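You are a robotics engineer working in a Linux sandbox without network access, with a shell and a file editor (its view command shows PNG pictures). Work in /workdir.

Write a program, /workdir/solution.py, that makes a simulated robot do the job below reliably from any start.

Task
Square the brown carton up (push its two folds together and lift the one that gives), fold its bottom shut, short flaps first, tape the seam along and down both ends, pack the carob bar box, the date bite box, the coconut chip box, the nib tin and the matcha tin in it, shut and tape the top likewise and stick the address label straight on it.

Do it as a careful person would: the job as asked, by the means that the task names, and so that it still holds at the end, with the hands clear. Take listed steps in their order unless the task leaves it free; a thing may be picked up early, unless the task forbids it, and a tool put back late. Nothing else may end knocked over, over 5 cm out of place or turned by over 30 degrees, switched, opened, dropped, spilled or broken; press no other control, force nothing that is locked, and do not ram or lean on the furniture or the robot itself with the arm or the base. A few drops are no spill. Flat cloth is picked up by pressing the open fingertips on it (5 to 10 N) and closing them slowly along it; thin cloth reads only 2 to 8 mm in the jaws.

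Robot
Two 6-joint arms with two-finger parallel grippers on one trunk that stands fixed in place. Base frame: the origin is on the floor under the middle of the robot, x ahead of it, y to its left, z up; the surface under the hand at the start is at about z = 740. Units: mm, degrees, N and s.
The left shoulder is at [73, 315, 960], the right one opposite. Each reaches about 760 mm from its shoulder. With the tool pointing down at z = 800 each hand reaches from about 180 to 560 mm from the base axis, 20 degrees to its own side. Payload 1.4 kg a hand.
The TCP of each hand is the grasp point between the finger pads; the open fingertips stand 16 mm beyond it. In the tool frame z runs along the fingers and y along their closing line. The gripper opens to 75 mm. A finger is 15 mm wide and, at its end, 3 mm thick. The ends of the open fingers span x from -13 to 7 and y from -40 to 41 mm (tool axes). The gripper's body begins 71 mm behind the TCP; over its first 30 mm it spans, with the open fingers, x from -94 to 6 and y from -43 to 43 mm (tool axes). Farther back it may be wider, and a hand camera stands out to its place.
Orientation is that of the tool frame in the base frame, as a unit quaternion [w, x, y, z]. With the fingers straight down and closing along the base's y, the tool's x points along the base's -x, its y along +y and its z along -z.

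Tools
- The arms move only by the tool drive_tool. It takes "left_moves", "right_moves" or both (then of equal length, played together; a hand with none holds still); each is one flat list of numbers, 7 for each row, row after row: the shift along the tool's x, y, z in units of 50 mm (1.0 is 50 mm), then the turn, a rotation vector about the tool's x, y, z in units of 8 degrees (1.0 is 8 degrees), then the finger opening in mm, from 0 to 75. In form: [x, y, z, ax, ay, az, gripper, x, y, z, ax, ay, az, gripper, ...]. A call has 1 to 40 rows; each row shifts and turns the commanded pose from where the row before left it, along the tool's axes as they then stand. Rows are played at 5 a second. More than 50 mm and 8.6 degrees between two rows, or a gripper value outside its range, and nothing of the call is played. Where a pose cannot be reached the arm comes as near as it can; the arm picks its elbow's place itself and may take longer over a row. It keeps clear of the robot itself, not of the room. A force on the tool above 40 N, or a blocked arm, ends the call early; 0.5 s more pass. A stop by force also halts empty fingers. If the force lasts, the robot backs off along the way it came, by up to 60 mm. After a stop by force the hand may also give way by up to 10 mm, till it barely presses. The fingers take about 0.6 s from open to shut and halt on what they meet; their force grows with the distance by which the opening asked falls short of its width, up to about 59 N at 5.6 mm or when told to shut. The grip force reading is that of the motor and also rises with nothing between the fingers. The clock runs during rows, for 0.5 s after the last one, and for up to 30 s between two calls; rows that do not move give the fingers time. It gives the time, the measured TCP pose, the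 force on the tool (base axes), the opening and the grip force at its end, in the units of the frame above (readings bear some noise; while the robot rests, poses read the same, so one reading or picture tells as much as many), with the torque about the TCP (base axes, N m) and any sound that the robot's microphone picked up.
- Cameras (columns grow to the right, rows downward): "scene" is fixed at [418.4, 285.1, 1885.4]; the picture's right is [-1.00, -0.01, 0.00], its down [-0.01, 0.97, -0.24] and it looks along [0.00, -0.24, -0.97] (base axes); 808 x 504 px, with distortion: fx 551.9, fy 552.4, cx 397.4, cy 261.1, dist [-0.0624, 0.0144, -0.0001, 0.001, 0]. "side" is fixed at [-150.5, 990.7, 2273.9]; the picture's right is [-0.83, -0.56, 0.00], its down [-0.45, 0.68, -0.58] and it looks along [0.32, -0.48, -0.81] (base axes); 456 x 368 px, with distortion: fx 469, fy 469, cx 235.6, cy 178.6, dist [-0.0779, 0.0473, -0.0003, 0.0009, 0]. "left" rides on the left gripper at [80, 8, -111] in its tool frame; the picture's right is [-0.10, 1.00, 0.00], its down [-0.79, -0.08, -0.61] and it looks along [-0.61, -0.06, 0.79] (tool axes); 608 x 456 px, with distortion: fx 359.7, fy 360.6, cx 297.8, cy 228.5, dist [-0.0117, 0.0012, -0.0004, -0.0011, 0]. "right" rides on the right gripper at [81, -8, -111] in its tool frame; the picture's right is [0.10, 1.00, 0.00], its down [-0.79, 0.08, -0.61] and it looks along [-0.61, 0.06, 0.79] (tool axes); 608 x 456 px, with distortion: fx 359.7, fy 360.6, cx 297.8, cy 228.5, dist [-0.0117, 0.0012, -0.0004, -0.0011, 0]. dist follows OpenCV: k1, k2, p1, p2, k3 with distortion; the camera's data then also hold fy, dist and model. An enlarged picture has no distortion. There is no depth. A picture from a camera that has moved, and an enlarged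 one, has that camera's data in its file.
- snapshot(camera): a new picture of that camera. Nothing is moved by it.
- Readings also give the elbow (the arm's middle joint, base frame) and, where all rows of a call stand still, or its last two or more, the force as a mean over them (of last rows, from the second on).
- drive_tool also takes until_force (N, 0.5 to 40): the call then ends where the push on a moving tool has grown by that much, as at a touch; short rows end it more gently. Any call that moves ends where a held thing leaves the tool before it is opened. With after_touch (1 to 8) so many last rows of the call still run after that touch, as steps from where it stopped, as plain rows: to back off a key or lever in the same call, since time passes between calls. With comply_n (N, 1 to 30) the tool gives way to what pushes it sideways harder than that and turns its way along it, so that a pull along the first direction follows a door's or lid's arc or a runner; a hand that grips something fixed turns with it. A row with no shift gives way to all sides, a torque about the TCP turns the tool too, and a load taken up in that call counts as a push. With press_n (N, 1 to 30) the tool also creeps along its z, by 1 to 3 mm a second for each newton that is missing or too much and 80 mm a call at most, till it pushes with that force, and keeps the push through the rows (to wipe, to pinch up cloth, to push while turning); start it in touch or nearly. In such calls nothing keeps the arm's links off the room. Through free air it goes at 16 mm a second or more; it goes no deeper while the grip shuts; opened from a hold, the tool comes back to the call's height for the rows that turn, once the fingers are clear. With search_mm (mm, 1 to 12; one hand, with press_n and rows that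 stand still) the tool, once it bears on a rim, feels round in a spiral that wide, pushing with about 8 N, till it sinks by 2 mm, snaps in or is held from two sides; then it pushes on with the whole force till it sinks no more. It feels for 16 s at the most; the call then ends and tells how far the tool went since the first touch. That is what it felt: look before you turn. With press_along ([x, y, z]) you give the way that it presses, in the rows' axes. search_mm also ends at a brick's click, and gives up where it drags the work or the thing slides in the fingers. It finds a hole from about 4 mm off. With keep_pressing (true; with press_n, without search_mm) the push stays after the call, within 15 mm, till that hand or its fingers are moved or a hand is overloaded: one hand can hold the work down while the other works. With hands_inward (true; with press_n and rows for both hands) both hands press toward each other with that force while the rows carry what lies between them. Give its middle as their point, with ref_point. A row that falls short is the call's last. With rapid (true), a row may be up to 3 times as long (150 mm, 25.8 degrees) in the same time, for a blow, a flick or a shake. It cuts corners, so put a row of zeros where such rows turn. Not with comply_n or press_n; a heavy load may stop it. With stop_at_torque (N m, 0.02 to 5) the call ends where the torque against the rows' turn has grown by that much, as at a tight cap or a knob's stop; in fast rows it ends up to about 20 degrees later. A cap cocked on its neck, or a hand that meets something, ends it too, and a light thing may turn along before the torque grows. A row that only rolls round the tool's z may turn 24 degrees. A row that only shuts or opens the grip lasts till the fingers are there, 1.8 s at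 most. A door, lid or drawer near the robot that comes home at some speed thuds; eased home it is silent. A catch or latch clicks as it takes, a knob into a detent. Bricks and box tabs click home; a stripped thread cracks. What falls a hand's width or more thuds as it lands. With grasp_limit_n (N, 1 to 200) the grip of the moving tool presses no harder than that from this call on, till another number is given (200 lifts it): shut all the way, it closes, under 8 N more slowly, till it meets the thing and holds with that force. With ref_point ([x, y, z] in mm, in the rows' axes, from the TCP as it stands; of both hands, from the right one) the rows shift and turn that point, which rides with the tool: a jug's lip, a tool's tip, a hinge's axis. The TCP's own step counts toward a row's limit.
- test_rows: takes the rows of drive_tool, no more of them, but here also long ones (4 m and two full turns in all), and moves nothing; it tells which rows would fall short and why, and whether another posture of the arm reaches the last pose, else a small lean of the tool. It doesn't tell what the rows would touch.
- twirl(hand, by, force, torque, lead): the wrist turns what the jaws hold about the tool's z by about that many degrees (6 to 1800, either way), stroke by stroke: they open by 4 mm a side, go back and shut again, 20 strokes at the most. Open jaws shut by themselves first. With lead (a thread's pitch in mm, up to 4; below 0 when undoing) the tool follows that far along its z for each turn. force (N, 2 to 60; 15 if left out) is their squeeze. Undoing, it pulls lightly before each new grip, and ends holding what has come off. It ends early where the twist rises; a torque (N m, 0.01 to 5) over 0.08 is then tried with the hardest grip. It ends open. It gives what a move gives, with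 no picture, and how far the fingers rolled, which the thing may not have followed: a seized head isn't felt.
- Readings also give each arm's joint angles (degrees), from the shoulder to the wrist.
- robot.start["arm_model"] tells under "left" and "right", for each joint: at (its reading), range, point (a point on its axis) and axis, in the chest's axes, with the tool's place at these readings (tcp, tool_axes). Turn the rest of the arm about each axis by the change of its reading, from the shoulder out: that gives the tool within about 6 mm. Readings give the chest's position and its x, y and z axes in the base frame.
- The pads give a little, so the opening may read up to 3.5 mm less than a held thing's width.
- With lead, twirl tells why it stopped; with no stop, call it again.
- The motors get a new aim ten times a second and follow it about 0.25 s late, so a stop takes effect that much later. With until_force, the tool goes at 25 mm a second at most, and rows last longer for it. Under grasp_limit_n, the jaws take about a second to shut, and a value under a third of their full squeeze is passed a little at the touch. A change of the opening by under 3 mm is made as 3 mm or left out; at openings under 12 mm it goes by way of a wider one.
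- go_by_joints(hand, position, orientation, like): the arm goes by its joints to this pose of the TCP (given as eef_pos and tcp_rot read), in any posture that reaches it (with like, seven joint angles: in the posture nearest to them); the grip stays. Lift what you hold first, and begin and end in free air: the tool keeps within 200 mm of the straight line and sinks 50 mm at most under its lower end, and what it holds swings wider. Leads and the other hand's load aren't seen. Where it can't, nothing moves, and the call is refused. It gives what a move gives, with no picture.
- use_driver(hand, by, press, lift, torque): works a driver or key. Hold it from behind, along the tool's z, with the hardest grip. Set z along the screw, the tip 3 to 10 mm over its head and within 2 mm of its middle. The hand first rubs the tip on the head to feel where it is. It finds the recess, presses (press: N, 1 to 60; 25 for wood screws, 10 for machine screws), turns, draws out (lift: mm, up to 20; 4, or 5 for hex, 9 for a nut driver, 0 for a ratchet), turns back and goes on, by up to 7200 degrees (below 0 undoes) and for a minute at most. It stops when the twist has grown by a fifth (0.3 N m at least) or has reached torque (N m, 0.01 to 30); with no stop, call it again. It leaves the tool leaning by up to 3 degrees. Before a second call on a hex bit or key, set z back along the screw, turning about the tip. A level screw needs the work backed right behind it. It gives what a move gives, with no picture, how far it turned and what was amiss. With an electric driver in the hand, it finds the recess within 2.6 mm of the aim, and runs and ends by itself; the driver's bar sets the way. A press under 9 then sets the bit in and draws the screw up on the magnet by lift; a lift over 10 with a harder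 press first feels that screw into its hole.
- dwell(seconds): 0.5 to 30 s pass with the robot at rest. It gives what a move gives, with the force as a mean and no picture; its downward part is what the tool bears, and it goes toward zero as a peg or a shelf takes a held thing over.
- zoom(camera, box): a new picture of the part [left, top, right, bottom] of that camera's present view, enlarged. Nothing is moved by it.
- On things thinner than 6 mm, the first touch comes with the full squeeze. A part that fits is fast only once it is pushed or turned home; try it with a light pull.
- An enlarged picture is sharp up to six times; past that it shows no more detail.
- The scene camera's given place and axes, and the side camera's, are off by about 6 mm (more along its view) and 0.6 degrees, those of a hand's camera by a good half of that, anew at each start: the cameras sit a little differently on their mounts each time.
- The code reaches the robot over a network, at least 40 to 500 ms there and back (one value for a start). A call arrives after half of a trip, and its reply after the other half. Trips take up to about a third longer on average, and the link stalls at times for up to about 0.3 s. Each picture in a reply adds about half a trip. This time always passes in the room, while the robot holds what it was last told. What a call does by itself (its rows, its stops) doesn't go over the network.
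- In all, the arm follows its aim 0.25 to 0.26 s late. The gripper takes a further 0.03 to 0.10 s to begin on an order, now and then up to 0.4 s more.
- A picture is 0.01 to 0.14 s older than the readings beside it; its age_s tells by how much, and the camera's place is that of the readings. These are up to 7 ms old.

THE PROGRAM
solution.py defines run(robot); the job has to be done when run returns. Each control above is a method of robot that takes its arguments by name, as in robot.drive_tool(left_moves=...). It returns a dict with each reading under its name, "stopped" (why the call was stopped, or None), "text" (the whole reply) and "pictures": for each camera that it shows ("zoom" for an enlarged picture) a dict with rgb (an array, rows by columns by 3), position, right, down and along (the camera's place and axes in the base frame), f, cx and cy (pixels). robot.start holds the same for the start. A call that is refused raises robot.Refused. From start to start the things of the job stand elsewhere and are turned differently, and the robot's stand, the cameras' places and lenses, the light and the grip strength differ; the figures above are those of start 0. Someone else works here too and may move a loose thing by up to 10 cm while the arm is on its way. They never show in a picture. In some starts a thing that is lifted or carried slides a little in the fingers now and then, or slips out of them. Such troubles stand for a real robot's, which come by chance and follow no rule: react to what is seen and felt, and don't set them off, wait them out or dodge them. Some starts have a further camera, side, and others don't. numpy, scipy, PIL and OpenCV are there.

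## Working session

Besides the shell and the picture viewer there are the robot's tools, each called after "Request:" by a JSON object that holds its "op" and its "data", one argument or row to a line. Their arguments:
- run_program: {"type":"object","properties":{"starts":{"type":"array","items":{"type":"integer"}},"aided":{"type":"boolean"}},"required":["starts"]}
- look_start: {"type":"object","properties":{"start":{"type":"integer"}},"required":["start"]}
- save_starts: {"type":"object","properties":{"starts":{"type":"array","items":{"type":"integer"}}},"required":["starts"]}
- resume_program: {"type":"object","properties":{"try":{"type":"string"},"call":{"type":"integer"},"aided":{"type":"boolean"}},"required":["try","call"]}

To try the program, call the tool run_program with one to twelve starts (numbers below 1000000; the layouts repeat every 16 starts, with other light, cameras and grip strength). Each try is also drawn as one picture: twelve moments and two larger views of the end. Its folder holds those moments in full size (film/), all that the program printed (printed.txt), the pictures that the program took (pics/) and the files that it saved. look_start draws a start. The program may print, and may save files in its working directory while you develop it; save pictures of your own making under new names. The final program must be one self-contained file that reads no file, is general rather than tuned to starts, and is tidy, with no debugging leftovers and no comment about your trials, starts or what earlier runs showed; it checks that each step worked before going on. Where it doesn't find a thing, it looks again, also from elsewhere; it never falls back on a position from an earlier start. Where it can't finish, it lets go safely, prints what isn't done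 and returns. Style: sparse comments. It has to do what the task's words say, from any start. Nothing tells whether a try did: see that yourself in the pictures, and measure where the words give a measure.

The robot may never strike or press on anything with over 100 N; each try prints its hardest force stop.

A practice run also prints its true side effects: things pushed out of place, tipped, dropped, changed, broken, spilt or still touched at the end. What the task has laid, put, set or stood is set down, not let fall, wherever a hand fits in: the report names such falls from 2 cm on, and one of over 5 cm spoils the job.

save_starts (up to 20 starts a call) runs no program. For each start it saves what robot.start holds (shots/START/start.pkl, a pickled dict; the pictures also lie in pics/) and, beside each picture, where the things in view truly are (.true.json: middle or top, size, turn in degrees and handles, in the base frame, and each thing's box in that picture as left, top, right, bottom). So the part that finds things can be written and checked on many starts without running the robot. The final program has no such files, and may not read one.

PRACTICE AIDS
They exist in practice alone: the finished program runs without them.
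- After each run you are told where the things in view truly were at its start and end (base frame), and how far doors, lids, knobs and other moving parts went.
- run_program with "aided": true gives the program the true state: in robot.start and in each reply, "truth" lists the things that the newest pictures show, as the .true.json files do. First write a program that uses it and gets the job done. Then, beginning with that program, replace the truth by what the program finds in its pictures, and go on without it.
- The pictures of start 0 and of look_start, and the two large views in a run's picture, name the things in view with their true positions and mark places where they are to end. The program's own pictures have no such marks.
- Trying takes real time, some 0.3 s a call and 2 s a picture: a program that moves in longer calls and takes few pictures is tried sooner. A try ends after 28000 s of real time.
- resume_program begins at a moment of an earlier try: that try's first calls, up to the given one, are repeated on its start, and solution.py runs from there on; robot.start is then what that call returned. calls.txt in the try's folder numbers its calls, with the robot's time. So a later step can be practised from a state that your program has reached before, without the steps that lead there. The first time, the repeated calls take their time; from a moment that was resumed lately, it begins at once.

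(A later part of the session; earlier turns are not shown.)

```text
truly, at the end (base frame, mm): brown carton middle [405.0, -70.0, 792.0], turned 150.0 degrees; carob bar box middle [481.0, 15.0, 763.0], turned -29.0 degrees; brown carton inside top [444.0, -4.0, 748.0], turned 150.0 degrees; date bite box middle [443.0, -47.0, 764.0], turned -30.0 degrees; coconut chip box middle [437.0, -47.0, 800.0], turned -31.0 degrees; nib tin middle [504.0, 2.0, 799.0], turned -110.0 degrees; matcha tin middle [443.0, 33.0, 795.0], turned -92.0 degrees; address label middle [426.0, -32.0, 845.0], turned -119.0 degrees; red tape gun middle [461.0, -432.0, 777.0], turned -7.0 degrees; tape gun board middle [465.0, -424.0, 744.0], turned -106.0 degrees; snack board middle [429.0, 253.0, 744.0], turned -83.0 degrees; brown carton front top flap middle [424.0, -37.0, 843.0], turned to 90.2 degrees (shut 90.0, open 0.0); brown carton right wall middle [344.0, 54.0, 792.0], turned to 87.5 degrees (shut 90.0, open 0.0); brown carton right top flap middle [378.0, 36.0, 839.0], turned to 89.9 degrees (shut 90.0, open 0.0)
truly, parts that move: brown carton left bottom flap turns from 90 (shut) to 0 (open) degrees: 0 at the start, -0.3 to 97.7 on the way, 89.7 at the end; brown carton front bottom flap turns from 90 (shut) to 0 (open) degrees: 0 at the start, -13.4 to 90.3 on the way, 90 at the end; brown carton left wall turns from 90 (shut) to 0 (open) degrees: 2 at the start, 2 to 135 on the way, 87.5 at the end; brown carton back bottom flap turns from 90 (shut) to 0 (open) degrees: 0 at the start, -30.1 to 90.3 on the way, 90 at the end; brown carton back wall turns from 90 (shut) to 0 (open) degrees: 178 at the start, 45 to 178 on the way, 92.5 at the end; brown carton left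 top flap turns from 90 (shut) to 0 (open) degrees: 0 at the start, -10.8 to 100.4 on the way, 89.9 at the end; brown carton front top flap turns from 90 (shut) to 0 (open) degrees: 0 at the start, -8.5 to 90.3 on the way, 90.2 at the end; brown carton back top flap turns from 90 (shut) to 0 (open) degrees: 0 at the start, -2.8 to 90.3 on the way, 90.2 at the end

start 56: the program ran to its end; ended at 1220 s after 651 calls; force stops 0; side effects: none; picture: runs/162_start56/film.png
truly, at the start (base frame, mm): brown carton middle [444.0, -37.0, 742.0], turned -101.0 degrees; carob bar box middle [327.0, 254.0, 764.0], turned -85.0 degrees; brown carton inside top [400.0, -28.0, 818.0], turned -101.0 degrees; date bite box middle [407.0, 261.0, 766.0], turned -85.0 degrees; coconut chip box middle [482.0, 267.0, 766.0], turned -85.0 degrees; nib tin middle [549.0, 318.0, 767.0], turned -85.0 degrees; matcha tin middle [557.0, 229.0, 767.0], turned -85.0 degrees; address label middle [740.0, -357.0, 815.0], turned -85.0 degrees; snack board middle [437.0, 263.0, 744.0], turned -85.0 degrees; brown carton front bottom flap middle [356.0, -20.0, 742.0], turned to 0.0 degrees (shut 90.0, open 0.0); brown carton back bottom flap middle [329.0, -168.0, 751.0], turned to 0.0 degrees (shut 90.0, open 0.0); brown carton left bottom flap middle [366.0, 14.0, 748.0], turned to 0.0 degrees (shut 90.0, open 0.0); brown carton back wall middle [416.0, -184.0, 751.0], turned to 178.0 degrees (shut 90.0, open 0.0); brown carton left wall middle [450.0, -2.0, 748.0], turned to 2.0 degrees (shut 90.0, open 0.0); brown carton front top flap middle [531.0, -53.0, 742.0], turned to 0.0 degrees (shut 90.0, open 0.0); brown carton left top flap middle [533.0, -18.0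, 748.0], turned to 0.0 degrees (shut 90.0, open 0.0)
truly, at the end (base frame, mm): brown carton middle [406.0, -96.0, 792.0], turned 150.0 degrees; carob bar box middle [484.0, -13.0, 763.0], turned -29.0 degrees; brown carton inside top [445.0, -29.0, 748.0], turned 150.0 degrees; date bite box middle [447.0, -73.0, 764.0], turned -29.0 degrees; coconut chip box middle [444.0, -74.0, 800.0], turned -28.0 degrees; nib tin middle [505.0, -23.0, 799.0], turned -115.0 degrees; matcha tin middle [453.0, 3.0, 796.0], turned -107.0 degrees; address label middle [740.0, -357.0, 815.0], turned -85.0 degrees; snack board middle [437.0, 263.0, 744.0], turned -85.0 degrees; red tape gun middle [494.0, -421.0, 777.0], turned 29.0 degrees; tape gun board middle [495.0, -414.0, 744.0], turned -70.0 degrees; brown carton right top flap middle [379.0, 11.0, 839.0], turned to 90.0 degrees (shut 90.0, open 0.0); brown carton right wall middle [345.0, 29.0, 792.0], turned to 87.5 degrees (shut 90.0, open 0.0); brown carton back top flap middle [459.0, 7.0, 843.0], turned to 90.3 degrees (shut 90.0, open 0.0); brown carton back wall middle [478.0, 40.0, 792.0], turned to 92.5 degrees (shut 90.0, open 0.0); brown carton front top flap middle [425.0, -63.0, 843.0], turned to 90.3 degrees (shut 90.0, open 0.0)
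truly, parts that move: brown carton front bottom flap turns from 90 (shut) to 0 (open) degrees: 0 at the start, -8 to 90.3 on the way, 90 at the end; brown carton back bottom flap turns from 90 (shut) to 0 (open) degrees: 0 at the start, -30.1 to 90.3 on the way, 90 at the end; brown carton left bottom flap turns from 90 (shut) to 0 (open) degrees: 0 at the start, 0 to 106 on the way, 89.7 at the end; brown carton back wall turns from 90 (shut) to 0 (open) degrees: 178 at the start, 45 to 178 on the way, 92.5 at the end; brown carton left wall turns from 90 (shut) to 0 (open) degrees: 2 at the start, 2 to 135 on the way, 87.5 at the end; brown carton front top flap turns from 90 (shut) to 0 (open) degrees: 0 at the start, -0.5 to 90.3 on the way, 90.3 at the end; brown carton left top flap turns from 90 (shut) to 0 (open) degrees: 0 at the start, -3.7 to 100.8 on the way, 90 at the end; brown carton back top flap turns from 90 (shut) to 0 (open) degrees: 0 at the start, -1.8 to 90.3 on the way, 90.3 at the end
#649 FAILED END the label would not come off the feeder ['stick_label', 'take_label']

start 57: the program ran to its end; ended at 1319 s after 613 calls; force stops 0; side effects: none; picture: runs/162_start57/film.png
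truly, at the start (base frame, mm): brown carton middle [396.0, -24.0, 742.0], turned -99.0 degrees; carob bar box middle [319.0, 270.0, 764.0], turned -92.0 degrees; brown carton inside top [352.0, -18.0, 818.0], turned -99.0 degrees; date bite box middle [399.0, 267.0, 766.0], turned -92.0 degrees; coconut chip box middle [474.0, 265.0, 766.0], turned -92.0 degrees; nib tin middle [547.0, 308.0, 767.0], turned -92.0 degrees; matcha tin middle [544.0, 218.0, 767.0], turned -92.0 degrees; address label middle [749.0, -386.0, 815.0], turned -64.0 degrees; brown carton back bottom flap middle [285.0, -159.0, 751.0], turned to 0.0 degrees (shut 90.0, open 0.0); brown carton front bottom flap middle [308.0, -11.0, 742.0], turned to 0.0 degrees (shut 90.0, open 0.0); brown carton back wall middle [373.0, -172.0, 751.0], turned to 178.0 degrees (shut 90.0, open 0.0); brown carton left bottom flap middle [317.0, 23.0, 748.0], turned to 0.0 degrees (shut 90.0, open 0.0); brown carton left wall middle [401.0, 10.0, 748.0], turned to 2.0 degrees (shut 90.0, open 0.0); brown carton back top flap middle [461.0, -186.0, 751.0], turned to 0.0 degrees (shut 90.0, open 0.0); brown carton front top flap middle [484.0, -38.0, 742.0], turned to 0.0 degrees (shut 90.0, open 0.0); brown carton left top flap middle [485.0, -3.0, 748.0], turned to 0.0 degrees (shut 90.0, open 0.0)
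truly, at the end (base frame, mm): brown carton middle [406.0, -79.0, 792.0], turned 149.0 degrees; carob bar box middle [483.0, 3.0, 762.0], turned -31.0 degrees; brown carton inside top [445.0, -13.0, 748.0], turned 149.0 degrees; date bite box middle [451.0, -58.0, 765.0], turned -30.0 degrees; coconut chip box middle [443.0, -57.0, 800.0], turned -32.0 degrees; nib tin middle [516.0, -12.0, 799.0], turned -120.0 degrees; matcha tin middle [455.0, 24.0, 796.0], turned -110.0 degrees; address label middle [429.0, -42.0, 845.0], turned -121.0 degrees; red tape gun middle [450.0, -451.0, 777.0], turned 22.0 degrees; tape gun board middle [451.0, -444.0, 744.0], turned -77.0 degrees
truly, parts that move: brown carton back bottom flap turns from 90 (shut) to 0 (open) degrees: 0 at the start, -31.2 to 90.3 on the way, 90 at the end; brown carton front bottom flap turns from 90 (shut) to 0 (open) degrees: 0 at the start, -4.6 to 90.3 on the way, 90 at the end; brown carton back wall turns from 90 (shut) to 0 (open) degrees: 178 at the start, 45 to 178 on the way, 90.3 at the end; brown carton left bottom flap turns from 90 (shut) to 0 (open) degrees: 0 at the start, 0 to 105.2 on the way, 89.7 at the end; brown carton left wall turns from 90 (shut) to 0 (open) degrees: 2 at the start, 2 to 135 on the way, 89.7 at the end; brown carton back top flap turns from 90 (shut) to 0 (open) degrees: 0 at the start, -1.6 to 90.3 on the way, 90.2 at the end; brown carton front top flap turns from 90 (shut) to 0 (open) degrees: 0 at the start, -6.3 to 90.3 on the way, 90.2 at the end; brown carton left top flap turns from 90 (shut) to 0 (open) degrees: 0 at the start, -5.7 to 102.5 on the way, 89.9 at the end

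start 58: the program ran to its end; ended at 1655 s after 690 calls; force stops 0; side effects: none; picture: runs/162_start58/film.png
truly, at the start (base frame, mm): brown carton middle [339.0, -28.0, 742.0], turned -88.0 degrees; carob bar box middle [232.0, 255.0, 764.0], turned -86.0 degrees; brown carton inside top [295.0, -30.0, 818.0], turned -88.0 degrees; date bite box middle [312.0, 260.0, 766.0], turned -86.0 degrees; coconut chip box middle [387.0, 265.0, 766.0], turned -86.0 degrees; nib tin middle [456.0, 314.0, 767.0], turned -86.0 degrees; matcha tin middle [462.0, 224.0, 767.0], turned -86.0 degrees; address label middle [610.0, -352.0, 815.0], turned -108.0 degrees; snack board middle [342.0, 262.0, 744.0], turned -86.0 degrees; brown carton front bottom flap middle [251.0, -31.0, 742.0], turned to 0.0 degrees (shut 90.0, open 0.0); brown carton left bottom flap middle [253.0, 4.0, 748.0], turned to 0.0 degrees (shut 90.0, open 0.0); brown carton left wall middle [338.0, 7.0, 748.0], turned to 2.0 degrees (shut 90.0, open 0.0); brown carton back bottom flap middle [255.0, -181.0, 751.0], turned to 0.0 degrees (shut 90.0, open 0.0); brown carton back wall middle [344.0, -178.0, 751.0], turned to 178.0 degrees (shut 90.0, open 0.0); brown carton left top flap middle [423.0, 9.0, 748.0], turned to 0.0 degrees (shut 90.0, open 0.0); brown carton front top flap middle [428.0, -26.0, 742.0], turned to 0.0 degrees (shut 90.0, open 0.0)
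truly, at the end (base frame, mm): brown carton middle [388.0, -90.0, 792.0], turned 149.0 degrees; carob bar box middle [473.0, -1.0, 763.0], turned -31.0 degrees; brown carton inside top [427.0, -24.0, 748.0], turned 149.0 degrees; date bite box middle [430.0, -70.0, 764.0], turned -35.0 degrees; coconut chip box middle [429.0, -67.0, 800.0], turned -34.0 degrees; nib tin middle [493.0, -19.0, 799.0], turned -118.0 degrees; matcha tin middle [438.0, 14.0, 796.0], turned -115.0 degrees; address label middle [413.0, -51.0, 845.0], turned -120.0 degrees; red tape gun middle [350.0, -389.0, 777.0], turned 9.0 degrees; snack board middle [342.0, 262.0, 744.0], turned -86.0 degrees; tape gun board middle [354.0, -386.0, 744.0], turned -91.0 degrees; brown carton right top flap middle [364.0, 14.0, 839.0], turned to 89.9 degrees (shut 90.0, open 0.0); brown carton right wall middle [331.0, 33.0, 792.0], turned to 89.8 degrees (shut 90.0, open 0.0); brown carton back top flap middle [447.0, 10.0, 843.0], turned to 90.2 degrees (shut 90.0, open 0.0); brown carton back wall middle [466.0, 43.0, 792.0], turned to 90.2 degrees (shut 90.0, open 0.0); brown carton front top flap middle [407.0, -57.0, 843.0], turned to 90.2 degrees (shut 90.0, open 0.0)
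truly, parts that move: brown carton front bottom flap turns from 90 (shut) to 0 (open) degrees: 0 at the start, -13.3 to 90.3 on the way, 90 at the end; brown carton left bottom flap turns from 90 (shut) to 0 (open) degrees: 0 at the start, 0 to 94.9 on the way, 89.7 at the end; brown carton left wall turns from 90 (shut) to 0 (open) degrees: 2 at the start, 2 to 135 on the way, 89.8 at the end; brown carton back bottom flap turns from 90 (shut) to 0 (open) degrees: 0 at the start, -32 to 90.3 on the way, 90 at the end; brown carton back wall turns from 90 (shut) to 0 (open) degrees: 178 at the start, 45 to 178 on the way, 90.2 at the end; brown carton left top flap turns from 90 (shut) to 0 (open) degrees: 0 at the start, -5 to 91.5 on the way, 89.9 at the end; brown carton front top flap turns from 90 (shut) to 0 (open) degrees: 0 at the start, -0.2 to 90.3 on the way, 90.2 at the end; brown carton back top flap turns from 90 (shut) to 0 (open) degrees: 0 at the start, -2.3 to 90.3 on the way, 90.2 at the end

start 61: the program ran to its end; ended at 1664 s after 644 calls; force stops 0; side effects: none; picture: runs/162_start61/film.png
truly, at the start (base frame, mm): brown carton middle [457.0, -45.0, 742.0], turned -111.0 degrees; carob bar box middle [330.0, 222.0, 764.0], turned -87.0 degrees; brown carton inside top [415.0, -29.0, 818.0], turned -111.0 degrees; date bite box middle [409.0, 227.0, 766.0], turned -87.0 degrees; coconut chip box middle [484.0, 231.0, 766.0], turned -87.0 degrees; nib tin middle [554.0, 280.0, 767.0], turned -87.0 degrees; matcha tin middle [559.0, 190.0, 767.0], turned -87.0 degrees; address label middle [721.0, -392.0, 815.0], turned -62.0 degrees; brown carton back bottom flap middle [320.0, -153.0, 751.0], turned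 to 0.0 degrees (shut 90.0, open 0.0); brown carton back wall middle [403.0, -185.0, 751.0], turned to 178.0 degrees (shut 90.0, open 0.0); brown carton front bottom flap middle [374.0, -13.0, 742.0], turned to 0.0 degrees (shut 90.0, open 0.0); brown carton left bottom flap middle [390.0, 18.0, 748.0], turned to 0.0 degrees (shut 90.0, open 0.0); brown carton left wall middle [470.0, -13.0, 748.0], turned to 2.0 degrees (shut 90.0, open 0.0); brown carton back top flap middle [486.0, -217.0, 751.0], turned to 0.0 degrees (shut 90.0, open 0.0); brown carton front top flap middle [540.0, -77.0, 742.0], turned to 0.0 degrees (shut 90.0, open 0.0); brown carton left top flap middle [549.0, -43.0, 748.0], turned to 0.0 degrees (shut 90.0, open 0.0)
truly, at the end (base frame, mm): brown carton middle [395.0, -89.0, 792.0], turned 150.0 degrees; carob bar box middle [473.0, -8.0, 763.0], turned -29.0 degrees; brown carton inside top [434.0, -23.0, 748.0], turned 150.0 degrees; date bite box middle [440.0, -69.0, 765.0], turned -28.0 degrees; coconut chip box middle [434.0, -68.0, 800.0], turned -31.0 degrees; nib tin middle [499.0, -21.0, 799.0], turned -113.0 degrees; matcha tin middle [444.0, 12.0, 796.0], turned -105.0 degrees; address label middle [418.0, -52.0, 845.0], turned -120.0 degrees; red tape gun middle [459.0, -454.0, 777.0], turned -4.0 degrees; tape gun board middle [464.0, -446.0, 744.0], turned -102.0 degrees; brown carton front top flap middle [414.0, -56.0, 843.0], turned to 90.2 degrees (shut 90.0, open 0.0); snack board middle [439.0, 228.0, 744.0], turned -87.0 degrees
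truly, parts that move: brown carton back bottom flap turns from 90 (shut) to 0 (open) degrees: 0 at the start, -30.6 to 90.3 on the way, 90 at the end; brown carton back wall turns from 90 (shut) to 0 (open) degrees: 178 at the start, 45 to 178 on the way, 90.4 at the end; brown carton front bottom flap turns from 90 (shut) to 0 (open) degrees: 0 at the start, -5.3 to 90.3 on the way, 90 at the end; brown carton left bottom flap turns from 90 (shut) to 0 (open) degrees: 0 at the start, 0 to 102.6 on the way, 89.7 at the end; brown carton left wall turns from 90 (shut) to 0 (open) degrees: 2 at the start, 2 to 135 on the way, 89.6 at the end; brown carton back top flap turns from 90 (shut) to 0 (open) degrees: 0 at the start, -2 to 90.3 on the way, 90.2 at the end; brown carton front top flap turns from 90 (shut) to 0 (open) degrees: 0 at the start, -6.6 to 90.3 on the way, 90.2 at the end; brown carton left top flap turns from 90 (shut) to 0 (open) degrees: 0 at the start, -3.2 to 100.4 on the way, 89.9 at the end

start 63: the program ran to its end; ended at 1839 s after 756 calls; force stops 0; side effects: none; picture: runs/162_start63/film.png
truly, at the start (base frame, mm): brown carton middle [383.0, 9.0, 742.0], turned 7.0 degrees; carob bar box middle [325.0, 270.0, 764.0], turned -94.0 degrees; brown carton inside top [388.0, -35.0, 818.0], turned 7.0 degrees; date bite box middle [405.0, 264.0, 766.0], turned -94.0 degrees; coconut chip box middle [479.0, 259.0, 766.0], turned -94.0 degrees; nib tin middle [555.0, 298.0, 767.0], turned -94.0 degrees; matcha tin middle [548.0, 208.0, 767.0], turned -94.0 degrees; address label middle [726.0, -378.0, 815.0], turned -107.0 degrees; brown carton left wall middle [348.0, 5.0, 748.0], turned to 2.0 degrees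 (shut 90.0, open 0.0); brown carton left bottom flap middle [358.0, -80.0, 748.0], turned to 0.0 degrees (shut 90.0, open 0.0); brown carton front bottom flap middle [394.0, -79.0, 742.0], turned to 0.0 degrees (shut 90.0, open 0.0); brown carton left top flap middle [338.0, 89.0, 748.0], turned to 0.0 degrees (shut 90.0, open 0.0); brown carton front top flap middle [373.0, 97.0, 742.0], turned to 0.0 degrees (shut 90.0, open 0.0); brown carton back wall middle [532.0, 27.0, 751.0], turned to 178.0 degrees (shut 90.0, open 0.0); brown carton back bottom flap middle [543.0, -61.0, 751.0], turned to 0.0 degrees (shut 90.0, open 0.0); brown carton back top flap middle [521.0, 115.0, 751.0], turned to 0.0 degrees (shut 90.0, open 0.0)
truly, at the end (base frame, mm): brown carton middle [411.0, -77.0, 792.0], turned 150.0 degrees; carob bar box middle [490.0, 8.0, 762.0], turned -30.0 degrees; date bite box middle [455.0, -49.0, 764.0], turned -32.0 degrees; coconut chip box middle [449.0, -53.0, 800.0], turned -35.0 degrees; nib tin middle [512.0, -3.0, 799.0], turned -124.0 degrees; matcha tin middle [461.0, 27.0, 796.0], turned -112.0 degrees; address label middle [439.0, -37.0, 845.0], turned -119.0 degrees; red tape gun middle [446.0, -330.0, 777.0], turned 6.0 degrees; snack board middle [435.0, 262.0, 744.0], turned -94.0 degrees; tape gun board middle [484.0, -309.0, 744.0], turned -103.0 degrees; brown carton front top flap middle [430.0, -44.0, 843.0], turned to 90.2 degrees (shut 90.0, open 0.0); brown carton right top flap middle [386.0, 27.0, 839.0], turned to 89.9 degrees (shut 90.0, open 0.0); brown carton right wall middle [353.0, 46.0, 792.0], turned to 89.8 degrees (shut 90.0, open 0.0); brown carton left top flap middle [513.0, -48.0, 839.0], turned to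 89.9 degrees (shut 90.0, open 0.0); brown carton back top flap middle [468.0, 23.0, 843.0], turned to 90.2 degrees (shut 90.0, open 0.0); brown carton front bottom flap middle [430.0, -44.0, 742.0], turned to 90.0 degrees (shut 90.0, open 0.0)
truly, parts that move: brown carton left wall turns from 90 (shut) to 0 (open) degrees: 2 at the start, 2 to 135 on the way, 89.8 at the end; brown carton left bottom flap turns from 90 (shut) to 0 (open) degrees: 0 at the start, 0 to 98.9 on the way, 89.7 at the end; brown carton front bottom flap turns from 90 (shut) to 0 (open) degrees: 0 at the start, -1.5 to 90.3 on the way, 90 at the end; brown carton left top flap turns from 90 (shut) to 0 (open) degrees: 0 at the start, -4 to 94.4 on the way, 89.9 at the end; brown carton front top flap turns from 90 (shut) to 0 (open) degrees: 0 at the start, -0.1 to 90.3 on the way, 90.2 at the end; brown carton back wall turns from 90 (shut) to 0 (open) degrees: 178 at the start, 45 to 178 on the way, 90.2 at the end; brown carton back bottom flap turns from 90 (shut) to 0 (open) degrees: 0 at the start, -33.2 to 90.3 on the way, 90 at the end; brown carton back top flap turns from 90 (shut) to 0 (open) degrees: 0 at the start, -2 to 90.3 on the way, 90.2 at the end
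```

```bash
cd /workdir; ls runs | tail -15; wc -l src/*.py; tail -40 runs/162_start56/log.txt
```

```text
159_start27
160_start27
161_start27
162_start48
162_start49
162_start50
162_start51
162_start53
162_start54
162_start55
162_start56
162_start57
162_start58
162_start61
162_start63
   176 src/a_geometry.py
   197 src/b_arms.py
   235 src/c1_view.py
   514 src/c2_eyes.py
  1013 src/d_steps.py
  2135 total
#547 roll -79,7,10 2,-7 -> -71,16 22 rip rip snap rip rip rip
#548 roll -59,16,6 1,-7 -> -67,16 22 rip rip snap rip rip rip
#549 roll -25,16,0 1,-7 -> -22,15 22 rip rip snap rip rip rip rip
#555 roll -5,15,-10 0,-7 -> -11,14 22 rip rip snap rip rip rip rip rip
#556 roll 20,14,-22 0,-7 -> 21,13 22 rip rip snap rip rip rip rip rip rip rip
#557 roll 45,13,-35 0,-7 -> 48,11 22 rip rip snap rip rip rip rip rip rip rip rip
#558 roll 75,11,-50 0,-7 -> 79,10 22 rip rip snap rip rip rip rip rip rip rip rip rip rip
#559 roll 105,10,-57 0,-7 -> 106,10 22 rip rip snap rip rip rip rip rip rip rip rip rip rip rip
#560 roll 112,8,-57 0,-4 -> 112,10 22 rip rip snap rip rip rip rip rip rip rip rip rip rip rip
#561 roll 118,8,-57 0,-4 -> 128,-12 22 rip rip snap rip rip rip rip rip rip rip rip rip rip rip
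#562 roll 126,-18,-57 -3,-1 -> 125,-25 22 rip rip snap rip rip rip rip rip rip rip rip rip rip rip
#563 roll 128,-24,-57 -8,0 -> 123,-25 22 rip rip snap rip rip rip rip rip rip rip rip rip rip rip rip
#564 roll 126,-44,-57 -8,0 -> 122,-36 22 rip rip snap rip rip rip rip rip rip rip rip rip rip rip rip
#565 roll 125,-64,-57 -8,0 -> 122,-58 22 rip rip snap rip rip rip rip rip rip rip rip rip rip rip rip rip snap rip
#566 roll 126,-64,-50 -5,0 -> 123,-62 22 rip
#567 roll 126,-64,-43 -5,0 -> 122,-63 22 rip
#568 roll 126,-64,-36 -5,0 -> 123,-57 22 rip snap
#569 roll 152,-30,-25 0,0 -> 144,-36 22 rip snap
#586 saw tape gun scene 512,-410,48 0.82 err -3,2,1
#587 saw shut carton scene 445,-23,59 1 0.84
== tape done #587 t1105
#588 saw tape gun scene 512,-410,48 0.82 err -3,2,1
#592 saw below right 521,-404,46 0.58 err 9,6,-1
#594 handle 22
#604 saw tape gun scene 496,-413,29 0.85 err -2,2,0
#605 saw tape gun scene 496,-413,29 0.85 err -2,2,0
== gun_back done #605 t1136
#606 saw address label scene 740,-351,5 0.83 err -3,1,0
#611 saw below right 738,-369,-17 0.28 err -2,-18,-22
#611 FAILED peel_label the label is not where it was
#617 saw address label scene 740,-351,5 0.83 err -3,1,0
#622 saw below right 738,-369,-17 0.27 err -2,-18,-22
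#622 FAILED peel_label the label is not where it was
#628 saw address label scene 740,-351,5 0.83 err -3,1,0
#633 saw below right 738,-369,-17 0.27 err -2,-18,-22
#633 FAILED peel_label the label is not where it was
#639 saw address label scene 740,-351,5 0.83 err -3,1,0
#644 saw below right 738,-368,-17 0.27 err -2,-17,-22
#644 FAILED peel_label the label is not where it was
#649 FAILED END the label would not come off the feeder ['stick_label', 'take_label']
```

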